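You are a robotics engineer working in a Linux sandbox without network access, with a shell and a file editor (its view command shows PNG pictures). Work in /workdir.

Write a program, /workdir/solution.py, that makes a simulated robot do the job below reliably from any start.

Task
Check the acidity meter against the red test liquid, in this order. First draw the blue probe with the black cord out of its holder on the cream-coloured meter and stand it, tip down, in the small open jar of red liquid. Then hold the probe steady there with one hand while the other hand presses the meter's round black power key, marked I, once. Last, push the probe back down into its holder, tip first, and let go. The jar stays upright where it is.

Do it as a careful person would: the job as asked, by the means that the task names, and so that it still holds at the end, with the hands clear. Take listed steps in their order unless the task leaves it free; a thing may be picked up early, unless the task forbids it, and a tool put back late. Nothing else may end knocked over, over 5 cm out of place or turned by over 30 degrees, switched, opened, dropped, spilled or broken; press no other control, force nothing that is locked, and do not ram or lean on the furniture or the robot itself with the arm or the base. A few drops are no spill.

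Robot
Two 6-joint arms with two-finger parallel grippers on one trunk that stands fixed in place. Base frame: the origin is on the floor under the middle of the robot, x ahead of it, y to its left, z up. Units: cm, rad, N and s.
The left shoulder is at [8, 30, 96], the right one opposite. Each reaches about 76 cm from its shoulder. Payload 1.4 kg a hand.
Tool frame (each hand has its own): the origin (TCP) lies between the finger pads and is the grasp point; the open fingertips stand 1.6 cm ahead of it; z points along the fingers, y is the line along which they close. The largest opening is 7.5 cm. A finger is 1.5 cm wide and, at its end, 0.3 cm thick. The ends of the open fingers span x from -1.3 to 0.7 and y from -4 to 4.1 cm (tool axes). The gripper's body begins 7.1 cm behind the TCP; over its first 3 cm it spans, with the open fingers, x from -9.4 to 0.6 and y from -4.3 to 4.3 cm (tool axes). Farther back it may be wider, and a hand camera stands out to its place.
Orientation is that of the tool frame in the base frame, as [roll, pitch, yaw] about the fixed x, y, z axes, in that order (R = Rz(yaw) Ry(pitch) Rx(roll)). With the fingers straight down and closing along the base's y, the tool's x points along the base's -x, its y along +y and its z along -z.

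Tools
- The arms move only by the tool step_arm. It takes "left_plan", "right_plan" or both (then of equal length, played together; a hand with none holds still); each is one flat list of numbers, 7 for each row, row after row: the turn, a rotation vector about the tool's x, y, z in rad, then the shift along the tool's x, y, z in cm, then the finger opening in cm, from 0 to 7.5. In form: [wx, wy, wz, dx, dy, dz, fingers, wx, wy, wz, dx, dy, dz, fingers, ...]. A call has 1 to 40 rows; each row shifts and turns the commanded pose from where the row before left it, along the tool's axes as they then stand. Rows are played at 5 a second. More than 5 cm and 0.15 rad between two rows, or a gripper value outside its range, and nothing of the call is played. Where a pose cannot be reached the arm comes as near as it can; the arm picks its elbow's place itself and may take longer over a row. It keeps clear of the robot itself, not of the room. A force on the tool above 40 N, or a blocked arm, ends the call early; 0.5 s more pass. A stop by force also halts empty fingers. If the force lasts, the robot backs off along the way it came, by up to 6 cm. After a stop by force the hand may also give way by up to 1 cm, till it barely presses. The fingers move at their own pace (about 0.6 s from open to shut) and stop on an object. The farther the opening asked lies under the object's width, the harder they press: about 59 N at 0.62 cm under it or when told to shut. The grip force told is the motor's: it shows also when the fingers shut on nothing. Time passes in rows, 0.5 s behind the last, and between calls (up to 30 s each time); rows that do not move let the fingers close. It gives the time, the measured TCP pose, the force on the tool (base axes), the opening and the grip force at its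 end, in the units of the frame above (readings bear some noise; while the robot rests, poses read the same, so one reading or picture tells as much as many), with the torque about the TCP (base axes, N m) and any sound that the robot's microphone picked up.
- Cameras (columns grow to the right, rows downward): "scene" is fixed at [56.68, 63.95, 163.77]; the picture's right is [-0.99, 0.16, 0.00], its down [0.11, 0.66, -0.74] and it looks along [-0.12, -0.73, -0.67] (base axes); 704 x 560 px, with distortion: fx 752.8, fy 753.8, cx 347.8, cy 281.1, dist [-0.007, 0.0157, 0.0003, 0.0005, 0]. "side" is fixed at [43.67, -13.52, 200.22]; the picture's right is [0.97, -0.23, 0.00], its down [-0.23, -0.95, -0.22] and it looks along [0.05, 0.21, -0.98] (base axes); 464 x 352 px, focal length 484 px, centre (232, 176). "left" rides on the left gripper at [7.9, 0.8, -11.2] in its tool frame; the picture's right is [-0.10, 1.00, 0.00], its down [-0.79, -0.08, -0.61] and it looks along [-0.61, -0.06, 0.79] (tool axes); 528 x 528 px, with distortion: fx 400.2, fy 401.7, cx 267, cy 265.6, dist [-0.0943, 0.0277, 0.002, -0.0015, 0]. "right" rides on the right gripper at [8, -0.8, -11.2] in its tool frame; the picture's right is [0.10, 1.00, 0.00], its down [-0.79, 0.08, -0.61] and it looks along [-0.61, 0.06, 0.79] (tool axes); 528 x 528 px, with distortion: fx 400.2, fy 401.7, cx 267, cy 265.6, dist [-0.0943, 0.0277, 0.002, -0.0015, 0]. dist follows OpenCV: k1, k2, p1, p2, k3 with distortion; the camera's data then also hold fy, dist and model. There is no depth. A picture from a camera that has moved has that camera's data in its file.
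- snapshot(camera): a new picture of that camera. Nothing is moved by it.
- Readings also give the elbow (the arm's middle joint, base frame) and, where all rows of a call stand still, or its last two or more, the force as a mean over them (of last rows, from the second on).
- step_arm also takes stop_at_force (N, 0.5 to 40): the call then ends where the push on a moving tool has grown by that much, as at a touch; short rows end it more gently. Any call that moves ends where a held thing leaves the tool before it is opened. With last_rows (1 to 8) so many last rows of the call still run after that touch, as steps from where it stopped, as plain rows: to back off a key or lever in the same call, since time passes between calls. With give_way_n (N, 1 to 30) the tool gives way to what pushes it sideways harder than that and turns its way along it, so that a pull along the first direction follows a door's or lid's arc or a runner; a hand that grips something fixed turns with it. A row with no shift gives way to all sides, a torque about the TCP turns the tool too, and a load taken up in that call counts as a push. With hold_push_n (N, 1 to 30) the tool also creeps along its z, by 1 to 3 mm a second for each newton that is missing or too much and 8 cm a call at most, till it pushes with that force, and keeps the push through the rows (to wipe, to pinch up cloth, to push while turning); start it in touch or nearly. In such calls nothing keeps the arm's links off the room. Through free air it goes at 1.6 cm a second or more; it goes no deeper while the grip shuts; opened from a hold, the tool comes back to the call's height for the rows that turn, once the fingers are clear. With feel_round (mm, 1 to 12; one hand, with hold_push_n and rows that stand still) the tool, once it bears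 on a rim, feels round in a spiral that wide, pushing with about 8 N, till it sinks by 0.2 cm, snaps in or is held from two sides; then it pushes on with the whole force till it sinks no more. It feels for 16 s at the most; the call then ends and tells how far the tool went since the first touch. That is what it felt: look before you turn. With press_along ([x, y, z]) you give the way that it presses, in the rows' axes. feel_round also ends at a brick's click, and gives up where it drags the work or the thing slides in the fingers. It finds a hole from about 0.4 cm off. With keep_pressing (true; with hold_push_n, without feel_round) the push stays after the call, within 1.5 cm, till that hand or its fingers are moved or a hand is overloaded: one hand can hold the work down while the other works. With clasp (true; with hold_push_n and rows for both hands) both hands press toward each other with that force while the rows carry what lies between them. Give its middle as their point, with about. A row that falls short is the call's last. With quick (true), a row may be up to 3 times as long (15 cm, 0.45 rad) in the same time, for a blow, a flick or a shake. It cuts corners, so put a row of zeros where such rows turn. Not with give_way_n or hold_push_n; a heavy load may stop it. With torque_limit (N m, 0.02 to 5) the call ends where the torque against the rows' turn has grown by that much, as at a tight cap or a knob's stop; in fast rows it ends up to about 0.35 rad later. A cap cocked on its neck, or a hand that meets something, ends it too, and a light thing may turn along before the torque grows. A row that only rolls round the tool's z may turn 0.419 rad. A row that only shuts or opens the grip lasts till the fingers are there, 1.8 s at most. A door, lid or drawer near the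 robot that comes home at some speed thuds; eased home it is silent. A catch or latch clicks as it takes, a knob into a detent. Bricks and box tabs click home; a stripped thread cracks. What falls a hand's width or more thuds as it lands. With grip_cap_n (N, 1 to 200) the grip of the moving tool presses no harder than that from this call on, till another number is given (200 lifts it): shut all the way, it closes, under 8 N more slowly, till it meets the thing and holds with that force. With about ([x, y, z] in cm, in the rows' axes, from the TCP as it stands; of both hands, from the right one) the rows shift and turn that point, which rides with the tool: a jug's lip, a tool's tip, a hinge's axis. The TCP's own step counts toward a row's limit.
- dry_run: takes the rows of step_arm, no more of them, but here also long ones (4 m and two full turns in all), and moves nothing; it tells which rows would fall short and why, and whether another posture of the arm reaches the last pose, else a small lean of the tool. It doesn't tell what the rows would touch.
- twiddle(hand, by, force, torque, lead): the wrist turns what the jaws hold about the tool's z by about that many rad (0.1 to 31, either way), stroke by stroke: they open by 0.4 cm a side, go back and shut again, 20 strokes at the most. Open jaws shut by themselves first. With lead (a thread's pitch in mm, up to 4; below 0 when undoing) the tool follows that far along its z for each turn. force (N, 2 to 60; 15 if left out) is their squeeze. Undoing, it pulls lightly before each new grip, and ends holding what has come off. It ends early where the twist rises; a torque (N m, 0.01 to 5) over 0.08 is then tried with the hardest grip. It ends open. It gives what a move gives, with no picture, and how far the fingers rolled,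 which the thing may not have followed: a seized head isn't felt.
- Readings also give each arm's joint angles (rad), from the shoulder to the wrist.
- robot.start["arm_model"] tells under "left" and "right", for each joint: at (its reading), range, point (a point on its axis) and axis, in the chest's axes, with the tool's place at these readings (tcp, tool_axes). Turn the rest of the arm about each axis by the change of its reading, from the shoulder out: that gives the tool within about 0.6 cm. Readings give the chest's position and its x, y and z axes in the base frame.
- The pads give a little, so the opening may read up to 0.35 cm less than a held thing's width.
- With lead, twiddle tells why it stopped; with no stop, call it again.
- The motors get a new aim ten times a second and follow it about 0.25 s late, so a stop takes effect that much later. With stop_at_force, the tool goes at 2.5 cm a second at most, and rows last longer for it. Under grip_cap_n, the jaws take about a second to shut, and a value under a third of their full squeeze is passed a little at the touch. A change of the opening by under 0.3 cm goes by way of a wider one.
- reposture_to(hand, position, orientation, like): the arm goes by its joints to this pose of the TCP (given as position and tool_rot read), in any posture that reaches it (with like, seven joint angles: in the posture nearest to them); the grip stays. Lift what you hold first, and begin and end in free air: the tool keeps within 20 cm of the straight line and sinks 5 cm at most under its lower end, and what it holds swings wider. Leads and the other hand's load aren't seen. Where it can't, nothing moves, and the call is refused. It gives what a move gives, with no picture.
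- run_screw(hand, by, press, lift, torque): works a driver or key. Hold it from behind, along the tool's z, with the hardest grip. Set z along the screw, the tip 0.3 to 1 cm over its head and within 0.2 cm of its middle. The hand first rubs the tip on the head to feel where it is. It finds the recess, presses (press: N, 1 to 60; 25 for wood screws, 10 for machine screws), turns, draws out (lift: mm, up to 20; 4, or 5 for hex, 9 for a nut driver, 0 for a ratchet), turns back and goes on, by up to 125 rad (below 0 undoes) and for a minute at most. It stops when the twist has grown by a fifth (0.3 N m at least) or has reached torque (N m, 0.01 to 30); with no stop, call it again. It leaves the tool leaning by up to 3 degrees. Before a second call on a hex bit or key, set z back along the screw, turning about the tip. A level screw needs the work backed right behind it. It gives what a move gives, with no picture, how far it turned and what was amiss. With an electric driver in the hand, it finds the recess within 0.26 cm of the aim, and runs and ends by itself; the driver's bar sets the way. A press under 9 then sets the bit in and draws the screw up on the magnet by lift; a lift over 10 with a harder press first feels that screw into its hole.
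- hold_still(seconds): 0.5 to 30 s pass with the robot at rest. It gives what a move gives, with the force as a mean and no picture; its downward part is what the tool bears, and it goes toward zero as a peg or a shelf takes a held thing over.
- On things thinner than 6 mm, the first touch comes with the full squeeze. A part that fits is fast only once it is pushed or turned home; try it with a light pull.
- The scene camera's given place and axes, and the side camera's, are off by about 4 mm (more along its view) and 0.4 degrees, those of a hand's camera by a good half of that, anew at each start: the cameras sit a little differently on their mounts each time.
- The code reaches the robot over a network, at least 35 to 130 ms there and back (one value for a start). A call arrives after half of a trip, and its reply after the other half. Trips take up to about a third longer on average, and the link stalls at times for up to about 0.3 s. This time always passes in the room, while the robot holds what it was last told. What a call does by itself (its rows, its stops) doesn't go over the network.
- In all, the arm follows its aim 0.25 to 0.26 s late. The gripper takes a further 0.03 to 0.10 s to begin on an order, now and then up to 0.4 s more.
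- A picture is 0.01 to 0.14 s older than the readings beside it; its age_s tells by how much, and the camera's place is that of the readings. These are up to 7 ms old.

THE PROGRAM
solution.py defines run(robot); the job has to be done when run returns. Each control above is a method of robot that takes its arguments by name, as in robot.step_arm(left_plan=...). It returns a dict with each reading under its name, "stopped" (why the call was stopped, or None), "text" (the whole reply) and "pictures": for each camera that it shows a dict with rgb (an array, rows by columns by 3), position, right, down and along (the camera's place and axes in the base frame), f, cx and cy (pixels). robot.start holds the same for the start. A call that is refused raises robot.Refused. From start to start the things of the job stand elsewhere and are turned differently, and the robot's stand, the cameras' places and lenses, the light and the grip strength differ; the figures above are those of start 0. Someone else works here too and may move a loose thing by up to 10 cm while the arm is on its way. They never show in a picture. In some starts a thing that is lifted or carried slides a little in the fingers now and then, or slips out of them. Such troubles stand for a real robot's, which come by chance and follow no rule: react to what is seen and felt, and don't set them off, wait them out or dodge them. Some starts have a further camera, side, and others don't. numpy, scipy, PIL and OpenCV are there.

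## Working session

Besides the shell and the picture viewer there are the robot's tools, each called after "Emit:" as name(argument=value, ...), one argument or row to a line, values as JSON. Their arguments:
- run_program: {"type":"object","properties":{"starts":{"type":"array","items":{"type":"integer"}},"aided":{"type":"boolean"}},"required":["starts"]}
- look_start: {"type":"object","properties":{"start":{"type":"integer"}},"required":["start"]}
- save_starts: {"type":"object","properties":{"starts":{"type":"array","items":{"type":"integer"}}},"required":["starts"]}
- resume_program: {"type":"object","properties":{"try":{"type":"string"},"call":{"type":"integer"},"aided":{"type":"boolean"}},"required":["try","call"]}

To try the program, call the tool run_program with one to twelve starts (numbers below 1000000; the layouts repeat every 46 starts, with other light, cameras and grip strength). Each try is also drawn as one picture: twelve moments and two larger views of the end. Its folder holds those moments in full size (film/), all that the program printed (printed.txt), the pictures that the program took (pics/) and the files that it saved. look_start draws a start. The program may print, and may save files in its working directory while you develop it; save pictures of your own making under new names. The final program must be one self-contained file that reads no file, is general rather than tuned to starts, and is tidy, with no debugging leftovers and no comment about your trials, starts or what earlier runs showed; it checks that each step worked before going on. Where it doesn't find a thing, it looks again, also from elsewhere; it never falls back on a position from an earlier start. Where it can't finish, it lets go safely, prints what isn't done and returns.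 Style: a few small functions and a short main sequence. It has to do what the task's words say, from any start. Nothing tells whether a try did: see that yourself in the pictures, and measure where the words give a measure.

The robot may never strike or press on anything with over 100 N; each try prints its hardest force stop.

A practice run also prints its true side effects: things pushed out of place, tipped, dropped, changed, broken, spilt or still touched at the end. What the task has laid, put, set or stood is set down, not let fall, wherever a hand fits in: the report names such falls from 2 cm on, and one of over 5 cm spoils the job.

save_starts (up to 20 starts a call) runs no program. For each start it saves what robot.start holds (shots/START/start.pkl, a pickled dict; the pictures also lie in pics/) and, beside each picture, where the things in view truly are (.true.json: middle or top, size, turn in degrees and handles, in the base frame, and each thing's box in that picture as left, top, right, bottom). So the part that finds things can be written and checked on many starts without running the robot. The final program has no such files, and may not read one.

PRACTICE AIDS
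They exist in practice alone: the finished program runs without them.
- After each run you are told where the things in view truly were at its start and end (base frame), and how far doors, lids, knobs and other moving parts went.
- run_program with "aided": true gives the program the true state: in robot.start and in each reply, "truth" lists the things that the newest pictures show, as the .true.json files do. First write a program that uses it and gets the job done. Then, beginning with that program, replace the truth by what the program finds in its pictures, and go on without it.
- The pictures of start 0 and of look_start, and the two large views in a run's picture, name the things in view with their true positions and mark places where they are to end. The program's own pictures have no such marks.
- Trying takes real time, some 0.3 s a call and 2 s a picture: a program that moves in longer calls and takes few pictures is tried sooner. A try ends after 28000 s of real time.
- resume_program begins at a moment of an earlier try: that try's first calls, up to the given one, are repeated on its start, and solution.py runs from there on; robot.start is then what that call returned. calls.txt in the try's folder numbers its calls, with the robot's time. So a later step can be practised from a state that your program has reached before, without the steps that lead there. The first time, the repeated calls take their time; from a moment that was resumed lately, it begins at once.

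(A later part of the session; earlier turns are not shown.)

View /workdir/m.png

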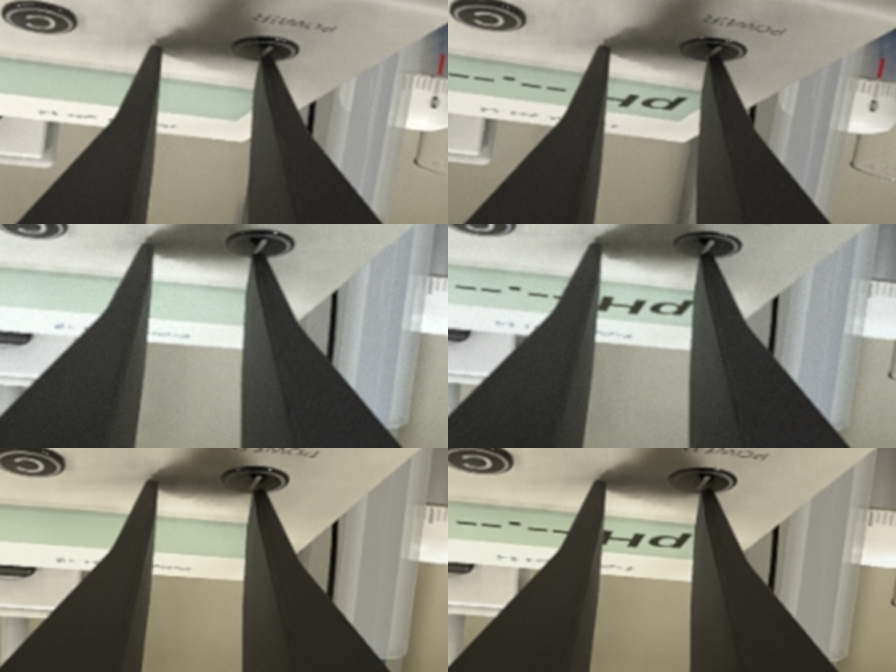

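```bash
cd /workdir; ls; cat make.py; cat src/a_head.py; cat src/c_arm.py
```

```text
__pycache__
ba.py
bak
base.py
cal.pkl
cal.py
cal2.py
cal3.py
exp.py
exp_key.py
exp_key2.py
exp_key3.py
exp_key4_tail.py
exp_key5_tail.py
exp_key6_tail.py
kin.py
lg.sh
m.png
m2.png
make.py
meas.py
mock
mock.py
mont.py
o0
o0.txt
o1
o1.txt
pics
runs
shape.py
shots
sol_dbg.py
solution.py
src
start0
t1.py
t2.py
t3.py
t4.py
t5.py
t6.py
t7.py
t8.py
t9.py
tab.py
tips.py
util.py
vis.py
import sys
parts=['a_head','b_vision','c_arm','d_job']+(['z_debug'] if 'dbg' in sys.argv else [])
open('solution.py','w').write(''.join(open(f'src/{p}.py').read() for p in parts).rstrip()+'\n')
"""Check the acidity meter: probe into the red liquid, power key, probe back into its holder.

Lengths are in cm and poses are 4x4 matrices in the base frame. The meter's frame has its origin
on the bench under the holder, x towards the meter's back and z up. The probe's frame has its
origin at the tip and z towards the cord.
"""
import cv2
import numpy as np
from scipy.optimize import least_squares
from scipy.spatial.distance import cdist
from scipy.spatial.transform import Rotation

X, Y, Z = np.eye(3)
BENCH = 90.0
RANDOM = np.random.default_rng(0)


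class Trouble(Exception):
    """A step did not work."""


# ---------------------------------------------------------------- geometry

def unit(v):
    return v / np.maximum(np.linalg.norm(v, axis=-1, keepdims=True), 1e-9)


def frame(place=(0, 0, 0), axes=np.eye(3)):
    place = np.asarray(place, float)
    pose = np.zeros(np.broadcast_shapes(place.shape[:-1], axes.shape[:-2]) + (4, 4))
    pose[..., :3, :3], pose[..., :3, 3], pose[..., 3, 3] = axes, place, 1
    return pose


def turn(vector):
    return frame(axes=Rotation.from_rotvec(vector).as_matrix())


def about(axis, angle):
    """Rotation about a coordinate axis, for any array of angles."""
    k, angle = np.cross(np.eye(3), axis), np.asarray(angle)[..., None, None]
    return frame(axes=np.eye(3) + np.sin(angle) * k + (1 - np.cos(angle)) * (k @ k))


def nudge(x, pivot=(0, 0, 0)):
    """Shift x[:3] and rotation vector x[3:6] about a pivot."""
    return frame(x[..., :3] + pivot) @ turn(x[..., 3:6]) @ frame(np.negative(pivot))


def apply(pose, points):
    points = np.asarray(points, float)
    moved = points @ np.swapaxes(pose[..., :3, :3], -1, -2)
    return moved + (pose[..., :3, 3] if points.ndim == 1 else pose[..., None, :3, 3])


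def ring(radius, count=24):
    angle = np.arange(count) * 2 * np.pi / count
    return radius * (np.outer(np.cos(angle), X) + np.outer(np.sin(angle), Y))


def search(cost, spread, count=600, rounds=7):
    """The offset within +-spread of least cost, found by sampling ever closer to the best ones."""
    tries = RANDOM.uniform(-1, 1, (count, len(spread)))
    tries[0] = 0
    for k in range(rounds):
        costs = np.concatenate([cost(part * spread) for part in np.array_split(tries, len(tries) // 500 + 1)])
        best = tries[np.argsort(costs)[:15]]
        fresh = np.repeat(best, 20, axis=0) + RANDOM.normal(size=(300, len(spread))) * 0.25 * 0.6 ** k
        tries = np.vstack([best, np.clip(fresh, -1, 1)])
    return best[0] * spread


# ---------------------------------------------------------------- one arm

LOWEST = np.array([-2.5, -1.53, 0.34, -1.53, -1.53, -2.05])
HIGHEST = np.array([2.5, 2.05, 3.05, 1.53, 1.53, 2.05])
FRICTION = np.radians([0.15, 0.55, 0.45, 0.4, 0.22, 0.15])  # by this the joints trail their command
UPPER, FORE, CRANK = 26.4, np.hypot(6, 24.5), np.arctan2(6, 24.5)
WIDE, AJAR = 7.5, 4.5

# Balls (x, y, z, radius) that stand for a finger, the hand's body and the forearm.
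FINGER_BALLS = np.array([(0.2, 0.2, 1, 0.8), (-0.7, 0.3, -0.7, 1.5), (-1.6, 0.5, -3, 2.3),
                         (-1.8, 0.3, -5.8, 2.6), (-6.5, 0.3, -5.8, 2.9)])
HAND_BALLS = np.array([(x, y, -7.5, 2.8) for x in (-2, -7) for y in (-2, 2)]
                      + [(-4.4, 0, z, 3.4) for z in (-11.5, -15, -18)] + [(-10.5, 0, -16.6, 4)]
                      + [(x, 0, -11.8, 1.3) for x in (1, 3.2, 5.3)])
FOREARM_BALLS = np.array([(0, 0, 0, 5), (-6, 0, 6, 4), (-6, 0, 12, 3.5), (-6, 0, 18, 3.5), (-6, 0, 24.5, 4.5)])
PROBE_BALLS = np.array([(0, 0, z, 0.6) for z in (0.6, 3, 6, 9)] + [(0, 0, z, 1.3) for z in (11.5, 14, 17)])


def pitched(pitch):
    """A hand that points along x and down by pitch, its camera below it."""
    return about(Y, np.pi / 2 + pitch)


def place_balls(pose, balls):
    centres = apply(pose, balls[:, :3])
    return np.concatenate([centres, np.broadcast_to(balls[:, 3:], centres.shape[:-1] + (1,))], -1)


class Arm:
    """Kinematics, calibration and motion of one arm. Joint angles are as the motors read them."""

    def __init__(self, robot, name, side):
        self.robot, self.name, self.side = robot, name, side
        self.base = np.array([6, 30 * side, 96.0])
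        self.bias, self.sightings = np.zeros(9), []  # errors of the six joints and of the base
        self.opening, self.held = WIDE, None  # held: the probe's pose in the tool frame
        self.read(robot.start)
        self.sent, self.aim = self.reading, self.q
        self.mount = self.given_mount = np.linalg.inv(self.reading) @ View(robot.start['pictures'][name], 0).pose
        self.home = self.joints(frame((24, 40 * side, 115)) @ about(Z, 0.3 * side) @ pitched(1.0))[0]

    def read(self, reply):
        axes = Rotation.from_euler('xyz', reply[self.name + '_tool_rot']).as_matrix()
        self.gap = reply[self.name + '_opening']
        self.note(frame(reply[self.name + '_position'], axes))

    def note(self, reading):
        self.reading, self.q = reading, self.joints(reading, np.zeros(9))[0]

    def links(self, q=None, bias=None):
        """Poses of the forearm and the tool."""
        bias = self.bias if bias is None else bias
        a = np.moveaxis((self.q if q is None else q) + bias[:6], -1, 0)
        forearm = (frame(self.base + bias[6:]) @ about(Z, a[0]) @ frame(2 * X) @ about(Y, a[1])
                   @ frame(UPPER * Z) @ about(Y, a[2]))
        return forearm, (forearm @ frame((-6, 0, 24.5)) @ about(Y, a[3]) @ frame(7.4 * Z)
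                         @ about(X, a[4]) @ about(Z, a[5]) @ frame((4.4, 0, 16.63)))

    def tool(self, q=None, bias=None):
        return self.links(q, bias)[1]

    def joints(self, tool, bias=None):
        """Joint angles for tool poses, and the reach to spare in cm (negative where out of reach)."""
        bias = self.bias if bias is None else bias
        x, y, z = np.moveaxis(apply(tool, (-4.4, 0, -16.63)) - self.base - bias[6:], -1, 0)
        swing = np.arctan2(y, x)
        m = about(Z, -swing) @ tool
        slope = (np.arctan2(m[..., 0, 2], m[..., 2, 2]) + 1.5) % (2 * np.pi) - 1.5
        r, z = np.hypot(x, y) - 2 - 7.4 * np.sin(slope), z - 7.4 * np.cos(slope)
        bend = np.arccos(np.clip((r * r + z * z - UPPER ** 2 - FORE ** 2) / (2 * UPPER * FORE), -1, 1))
        bend = np.maximum(bend, LOWEST[2] + bias[2] - CRANK)
        lift = np.arctan2(r, z) - np.arctan2(FORE * np.sin(bend), UPPER + FORE * np.cos(bend))
        q = np.stack([swing, lift, bend + CRANK, slope - lift - bend - CRANK, -np.arcsin(m[..., 1, 2].clip(-1, 1)),
                      np.arctan2(m[..., 1, 0], m[..., 1, 1])], -1) - bias[:6]
        free = np.minimum(np.delete(q - LOWEST, 2, -1).min(-1), (HIGHEST - q).min(-1))
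        return q, np.minimum(UPPER + FORE - 0.1 - np.hypot(r, z), 15 * free)

    def heading(self, place):
        return np.arctan2(*(place - self.base)[1::-1])

    def balls(self, q=None, laden=False):
        forearm, tool = self.links(q)
        finger = FINGER_BALLS + (0, self.opening / 2 if self.held is None else 0.75, 0, 0)
        hand = [finger, finger * (1, -1, 1, 1), HAND_BALLS]
        if laden and self.held is not None:
            hand.append(place_balls(self.held, PROBE_BALLS[:4]))
        hand.append([(8, 0.8 * self.side, -11.7, 1.75)])
        return np.concatenate([place_balls(forearm, FOREARM_BALLS), place_balls(tool, np.vstack(hand))], -2)

    def calibrate(self, camera, marks):
        """Refit the arm's errors, given where its camera truly is now, as judged by these marks."""
        self.sightings.append((self.q, apply(np.linalg.inv(camera), marks), marks))
        q, seen, marks = map(np.array, zip(*self.sightings))
        weights = np.r_[np.full(len(q) - 1, 1.5), 5.0][:, None, None]

        def misses(bias):
            errors = weights * (apply(self.tool(q, bias) @ self.mount, seen) - marks)
            return np.r_[errors.ravel(), bias[:6] / 0.04, bias[6:] / (0.8, 0.8, 0.4)]
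        self.bias = least_squares(misses, self.bias).x

    def send(self, aims, rest=2, **options):
        """Command joint angles row by row; gives the reply's text."""
        rows = []
        for aim in aims:
            self.aim = np.clip(aim, LOWEST - 0.02, HIGHEST)
            pose = self.tool(self.aim, np.zeros(9))
            step, self.sent = np.linalg.inv(self.sent) @ pose, pose
            rows.append(np.r_[Rotation.from_matrix(step[:3, :3]).as_rotvec(), step[:3, 3], self.opening])
        rows += [np.r_[np.zeros(6), self.opening]] * rest
        for k in range(0, len(rows), 40):
            reply = self.robot.step_arm(**{self.name + '_plan': np.ravel(rows[k:k + 40]).tolist()}, **options)
            self.read(reply)
            if reply['stopped'] or 'out of reach' in reply['text']:
                self.sent, self.aim = self.reading, self.q
                raise Trouble(f"the {self.name} arm was stopped: {reply['stopped'] or 'out of reach'}")
        return reply['text']

    def follow(self, path, pace):
        """Go smoothly through joint angles at about pace cm a row, commanding ahead by the friction."""
        path = np.vstack([self.q, path])
        moved = np.linalg.norm(np.diff(self.tool(path)[:, :3, 3], axis=0), axis=1)
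        way = np.r_[0, np.cumsum(np.maximum(moved, 35 * np.linalg.norm(np.diff(path, axis=0), axis=1)) + 1e-6)]
        times = (1 - np.cos(np.linspace(0, np.pi, int(1.6 * way[-1] / pace) + 3))) / 2 * way[-1]
        path = np.column_stack([np.interp(times, way, joint) for joint in path.T])
        lag, aims = self.aim - self.q, []
        for q, step in zip(path[1:], np.diff(path, axis=0)):
            lag = lag + (np.sign(step) * FRICTION - lag) * np.minimum(1, 2 * abs(step) / FRICTION)
            aims.append(q + lag)
        self.send(aims)

    def glide(self, goal, pace=1.2):
        """Go straight to a tool pose."""
        here = self.tool()
        step = np.linalg.inv(here) @ goal
        x = np.r_[step[:3, 3], Rotation.from_matrix(step[:3, :3]).as_rotvec()]
        self.follow(self.joints(here @ nudge(np.outer(np.linspace(0, 1, 9)[1:], x)))[0], pace)

    def steer(self, joints, measure, change, rows=2):
        """Shift the command of some joints, so that a measure of the tool's pose changes by so much."""
        values, step = measure(self.tool(self.q + TWITCHES)), np.zeros(6)
        step[joints] = np.linalg.solve((values[1:] - values[0])[joints].T / TWITCHES.max(), change)
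        return self.send(self.aim + np.outer(np.arange(1, rows + 1) / rows, step))

    def centre(self, point, goal, within=0.1):
        """Bring a point that hangs below the wrist over a goal. The wrist does it, as it sticks least."""
        for _ in range(10):
            miss = (goal - apply(self.tool(), point))[:2]
            if np.hypot(*miss) > within:
                self.steer([3, 4], lambda tool: apply(tool, point)[:, :2], 0.7 * miss, int(np.hypot(*miss) / 0.5) + 2)

    def lower(self, by):
        """Command the tool down by the shoulder alone: near the bench that leaves its place as it is."""
        self.steer([1], lambda tool: tool[:, 2:3, 3], [-by], int(abs(by) / 0.4) + 2)

    def strain(self):
        """By how many cm the shoulder's command lies under the tool: friction, and what holds the tool up."""
        return (self.aim - self.q)[1] * np.linalg.norm(self.tool()[:3, 3] - self.base)

    def level(self, point, height, within=0.35):
        """Bring a point of the tool to a height, or as far down as it will go."""
        for _ in range(10):
            miss = apply(self.tool(), point)[2] - height
            if miss < -within or miss > within and self.strain() < 1.8:
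                slack = np.sign(miss) * max(0, 0.5 - np.sign(miss) * (self.strain() + 0.3))
                self.lower(np.clip(0.7 * miss, -3, 0.7) + slack)

    def fingers(self, opening):
        self.opening = opening
        self.send([], rest=6, grip_cap_n=35)
```

```bash
cd /workdir; cat src/b_vision.py
```

```text
# ---------------------------------------------------------------- shapes of the things

FACE = frame((-4.03, -5.1, 3.45)) @ about(Y, -0.376)  # on the power key, z out of the sloped face
CASE = np.array([(x, y, z) for y in (-2.14, -13.09)
                 for x, z in ((-6.91, 0.7), (-6.91, 2.15), (4.96, 6.84), (6.79, 6.84), (6.79, 0.7))])
DISPLAY = apply(FACE, [(x, y, 0.03) for x in (2.96, 6.53) for y in (1.48, -6.48)])
KEYS = [apply(FACE, ring(0.8, 14) + y * Y) for y in (0, -5)]
LIQUID = np.vstack([ring(1.9) + z * Z for z in (0.3, 3.8)])
DISC = np.vstack([ring(2.6) + z * Z for z in (0.0, 1.4)])
FINGER = np.array([[(-3.2, 3.82, -1.7), (-1.25, 3.71, 0.6), (-0.2, 3.79, 1.7)],
                   [(0.75, 3.88, 1.7), (0.75, 4.31, -0.9), (0.75, 4.64, -2.0)]])  # edges of an open finger
SHAFT, COLLAR, GRIP = 0.565, 11.0, 12.3  # radius, and heights of the black cap's edge and middle
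HOLDER_FLOOR, HOLDER_RIM, JAR_FLOOR, JAR_RIM = 0.95, 8.1, 0.4, 7.5


def border(line, eye, inside, sign=1):
    """Points along a line of a body's silhouette, with outward normals (inward if sign is -1)."""
    edges = []
    for a, b in zip(line, line[1:]):
        normal, count = unit(np.cross(b - a, a - eye)), int(np.linalg.norm(b - a) / 0.7) + 1
        normal *= sign * np.sign(normal @ (a - inside))
        edges += [(a + (b - a) * (k + 0.5) / count, normal) for k in range(count)]
    return edges


def outline(corners, eye, sign=1):
    middle = corners.mean(0)
    along = unit(middle - eye)
    across = unit(np.cross(Z, along))
    flat = (corners - eye) @ np.c_[across, np.cross(along, across)] / ((corners - eye) @ along)[:, None]
    hull = cv2.convexHull(flat.astype('f4') * 1000, returnPoints=False).ravel()
    return border(corners[np.r_[hull, hull[0]]], eye, middle, sign)


def finger_edges(eye):
    return sum((border(line, eye, finger.mean((0, 1)), -1)
                for finger in (FINGER, FINGER * (1, -1, 1)) for line in finger), [])


def meter_edges(eye):
    return outline(CASE, eye) + sum((outline(part, eye, -1) for part in [DISPLAY] + KEYS), [])


def probe_edges(eye):
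    side = unit(np.cross(Z, eye))
    front, down = np.cross(side, Z), unit(np.cross(side, eye - SHAFT * Z))
    edges = [(h * Z + s * SHAFT * side, s * side) for h in np.linspace(0.9, 10.6, 20) for s in (-1, 1)]
    for angle in np.linspace(-0.7, 0.7, 4):
        normal = np.cos(angle) * down + np.sin(angle) * side
        edges.append((SHAFT * (Z + normal), normal))
        edges.append((COLLAR * Z + 0.65 * (np.cos(angle) * front + 0.6 * np.sin(angle) * side), Z))
    return edges


# A shape is its edges as seen from a place, the tone that it stands out by, and its edges' breadth.
METER, PROBE, FINGERS = (meter_edges, 'light', 0.35, 'light'), (probe_edges, 'blue', 0.4, 'tint'), (finger_edges, 'light', 0.15, 'light')
JAR, LID = (lambda eye: outline(LIQUID, eye), 'red', 0.55, 'red'), (lambda eye: outline(DISC, eye), 'red', 0.55, 'red')
SURE = 0.62  # share of the meter's edges that must agree
DOUBT, TWITCHES = np.array([1.4, 1.4, 1.4, 0.15, 0.15, 0.15]), 1e-3 * np.eye(7, 6, -1)


# ---------------------------------------------------------------- seeing

class View:
    """A picture and its camera, whose pose may misplace things by about `doubt` cm."""

    def __init__(self, picture, doubt):
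        r, g, b = cv2.split(cv2.GaussianBlur(picture['rgb'].astype('f4'), (0, 0), 0.7))
        self.tones = dict(light=(r + g + b) / 3, blue=np.clip(2 * b - 2.5 * r, 0, None), tint=np.maximum(b - r + 25, r - g - 10),
                          red=150 * np.log((r + 25) * (np.minimum(b, g) + 25) / (g + 25) ** 2).clip(0, None))
        axes = np.column_stack([picture[k] for k in ('right', 'down', 'along')])
        self.pose = frame(picture['position'], Rotation.from_matrix(axes).as_matrix())
        self.focal = np.array([picture['f'], picture.get('fy', picture['f'])], 'f4')
        self.centre = np.array([picture['cx'], picture['cy']], 'f4')
        self.dist = [float(k) for k in picture.get('dist', [0] * 5)[:4]]
        self.doubt = doubt

    def project(self, pose, points):
        x, y, z = np.moveaxis(apply(np.linalg.inv(self.pose) @ pose, points), -1, 0)
        x, y = (np.clip(v / np.maximum(z, 0.01), -1.5, 1.5) for v in (x, y))
        k1, k2, p1, p2 = self.dist
        r = x * x + y * y
        gain = 1 + r * (k1 + k2 * r) + 2 * (p1 * y + p2 * x)
        return self.centre + self.focal * np.stack([x * gain + p2 * r, y * gain + p1 * r], -1)

    def step(self, tone, inner, outer):
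        """How much the tone falls from the inner to the outer pixels; zero outside the picture."""
        a, b = (cv2.remap(self.tones[tone], pixels.astype('f4'), None, cv2.INTER_LINEAR, borderValue=np.nan)
                for pixels in (inner, outer))
        return np.nan_to_num(a - b)

    def edges(self, shape, pose):
        eye = apply(np.linalg.inv(pose), self.pose[:3, 3])
        points, normals = map(np.array, zip(*shape[0](eye)))
        return points, normals, self.focal[0] / np.linalg.norm(points - eye, axis=1).mean()

    def misses(self, shape, poses, reach):
        """For the edge points that show within `reach` cm of the first pose: by how many pixels each pose
        misses them. Also how many points were sought."""
        points, normals, scale = self.edges(shape, poses[0])
        pixels = self.project(poses, points)
        across = unit(self.project(poses[0], points + 0.1 * normals) - pixels[0])[:, None]
        width = max(2.5, reach * scale)
        offsets = np.arange(-width, width + 0.1, 0.25)
        line = pixels[0, :, None] + offsets[:, None] * across
        fall = self.step(shape[3], line - 0.7 * across, line + 0.7 * across)
        best = (fall * np.exp(-(offsets / width / 2) ** 2)).argmax(1)
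        peak = fall[np.arange(len(best)), best]
        weight = np.maximum(fall - 0.6 * peak[:, None], 0) * (abs(offsets - offsets[best, None]) < 1.6)
        misses = ((pixels - pixels[0]) * across[:, 0]).sum(-1) - weight @ offsets / (weight.sum(1) + 1e-9)
        return misses[:, (peak > 4) & (abs(offsets[best]) < width - 0.3)], len(points)


def contrast(views, shape, pose, pivot=(0, 0, 0)):
    """Scores offsets from a pose by how well the shape's edges part the tones of the pictures."""
    models = [view.edges(shape, pose)[:2] for view in views]

    def score(x):
        poses = pose @ nudge(x, pivot)
        return np.mean([np.tanh(view.step(shape[1], view.project(poses, p - shape[2] * n),
                                          view.project(poses, p + shape[2] * n)) / 15).mean(1)
                        for view, (p, n) in zip(views, models)], axis=0)
    return score


def locate(views, shape, pose, spread, pivot=(0, 0, 0), count=3000):
    """Fit a shape within +-spread of a pose; gives the fit and each view's share of agreeing edges."""
    spread, score = np.array(spread) + 1e-6, contrast(views, shape, pose, pivot)
    # The unknowns are the shape's offset and each view's own error, all in units of their spreads.
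    scales = np.concatenate([spread] + [view.doubt * DOUBT * (len(views) > 1) for view in views])
    x = np.r_[search(lambda x: -score(x), spread, count) / spread, np.zeros(6 * len(views))]
    picks = [np.kron(np.r_[1, own], np.eye(6)) * scales for own in np.eye(len(views))]
    for reach in (0.6, 0.4, 0.3, 0.3):
        found = [view.misses(shape, pose @ nudge(pick @ x + TWITCHES, pivot), reach) for view, pick in zip(views, picks)]
        slopes = np.vstack([(m[1:] - m[0]).T / TWITCHES.max() @ pick for (m, _), pick in zip(found, picks)])
        level = np.concatenate([m[0] for m, _ in found]) - slopes @ x
        for _ in range(3):
            weighted = slopes.T / (1 + ((level + slopes @ x) / 0.8) ** 2)
            x = np.linalg.solve(weighted @ slopes + 2 * np.eye(len(x)), -weighted @ level)
    return pose @ nudge(x[:6] * spread, pivot), np.array([(abs(m[0]) < 1.2).sum() / total for m, total in found])


def register(view, meter, shift, angle):
    """Correct a view's camera pose so that it shows the meter where it is; tells whether that worked."""
    eye = apply(np.linalg.inv(meter), view.pose[:3, 3])
    seen, (share,) = locate([view], METER, meter, [shift] * 3 + [angle] * 3, eye, int(6000 * shift))
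    if share > SURE:
        view.pose, view.doubt = meter @ np.linalg.inv(seen) @ view.pose, 0.05
    return share > SURE


def find_jar(views, near, reach):
    """The jar of red liquid within reach of a place, or None. Flat red lids are set aside."""
    for _ in range(4):
        jar, shares = locate(views, JAR, near, [reach, reach, 0, 0, 0, 0], count=int(12 * reach ** 2))
        lid, _ = locate(views, LID, jar, [3, 3, 0, 0, 0, 0], count=300)
        as_jar, as_lid = (contrast(views, *fit)(np.zeros((1, 6)))[0] for fit in ((JAR, jar), (LID, lid)))
        if as_jar > as_lid:
            return jar if shares.max() > 0.4 else None
        for view in views:
            cv2.fillConvexPoly(view.tones['red'], cv2.convexHull(view.project(lid, 1.2 * DISC).astype('i4')), 0)
    return None
```

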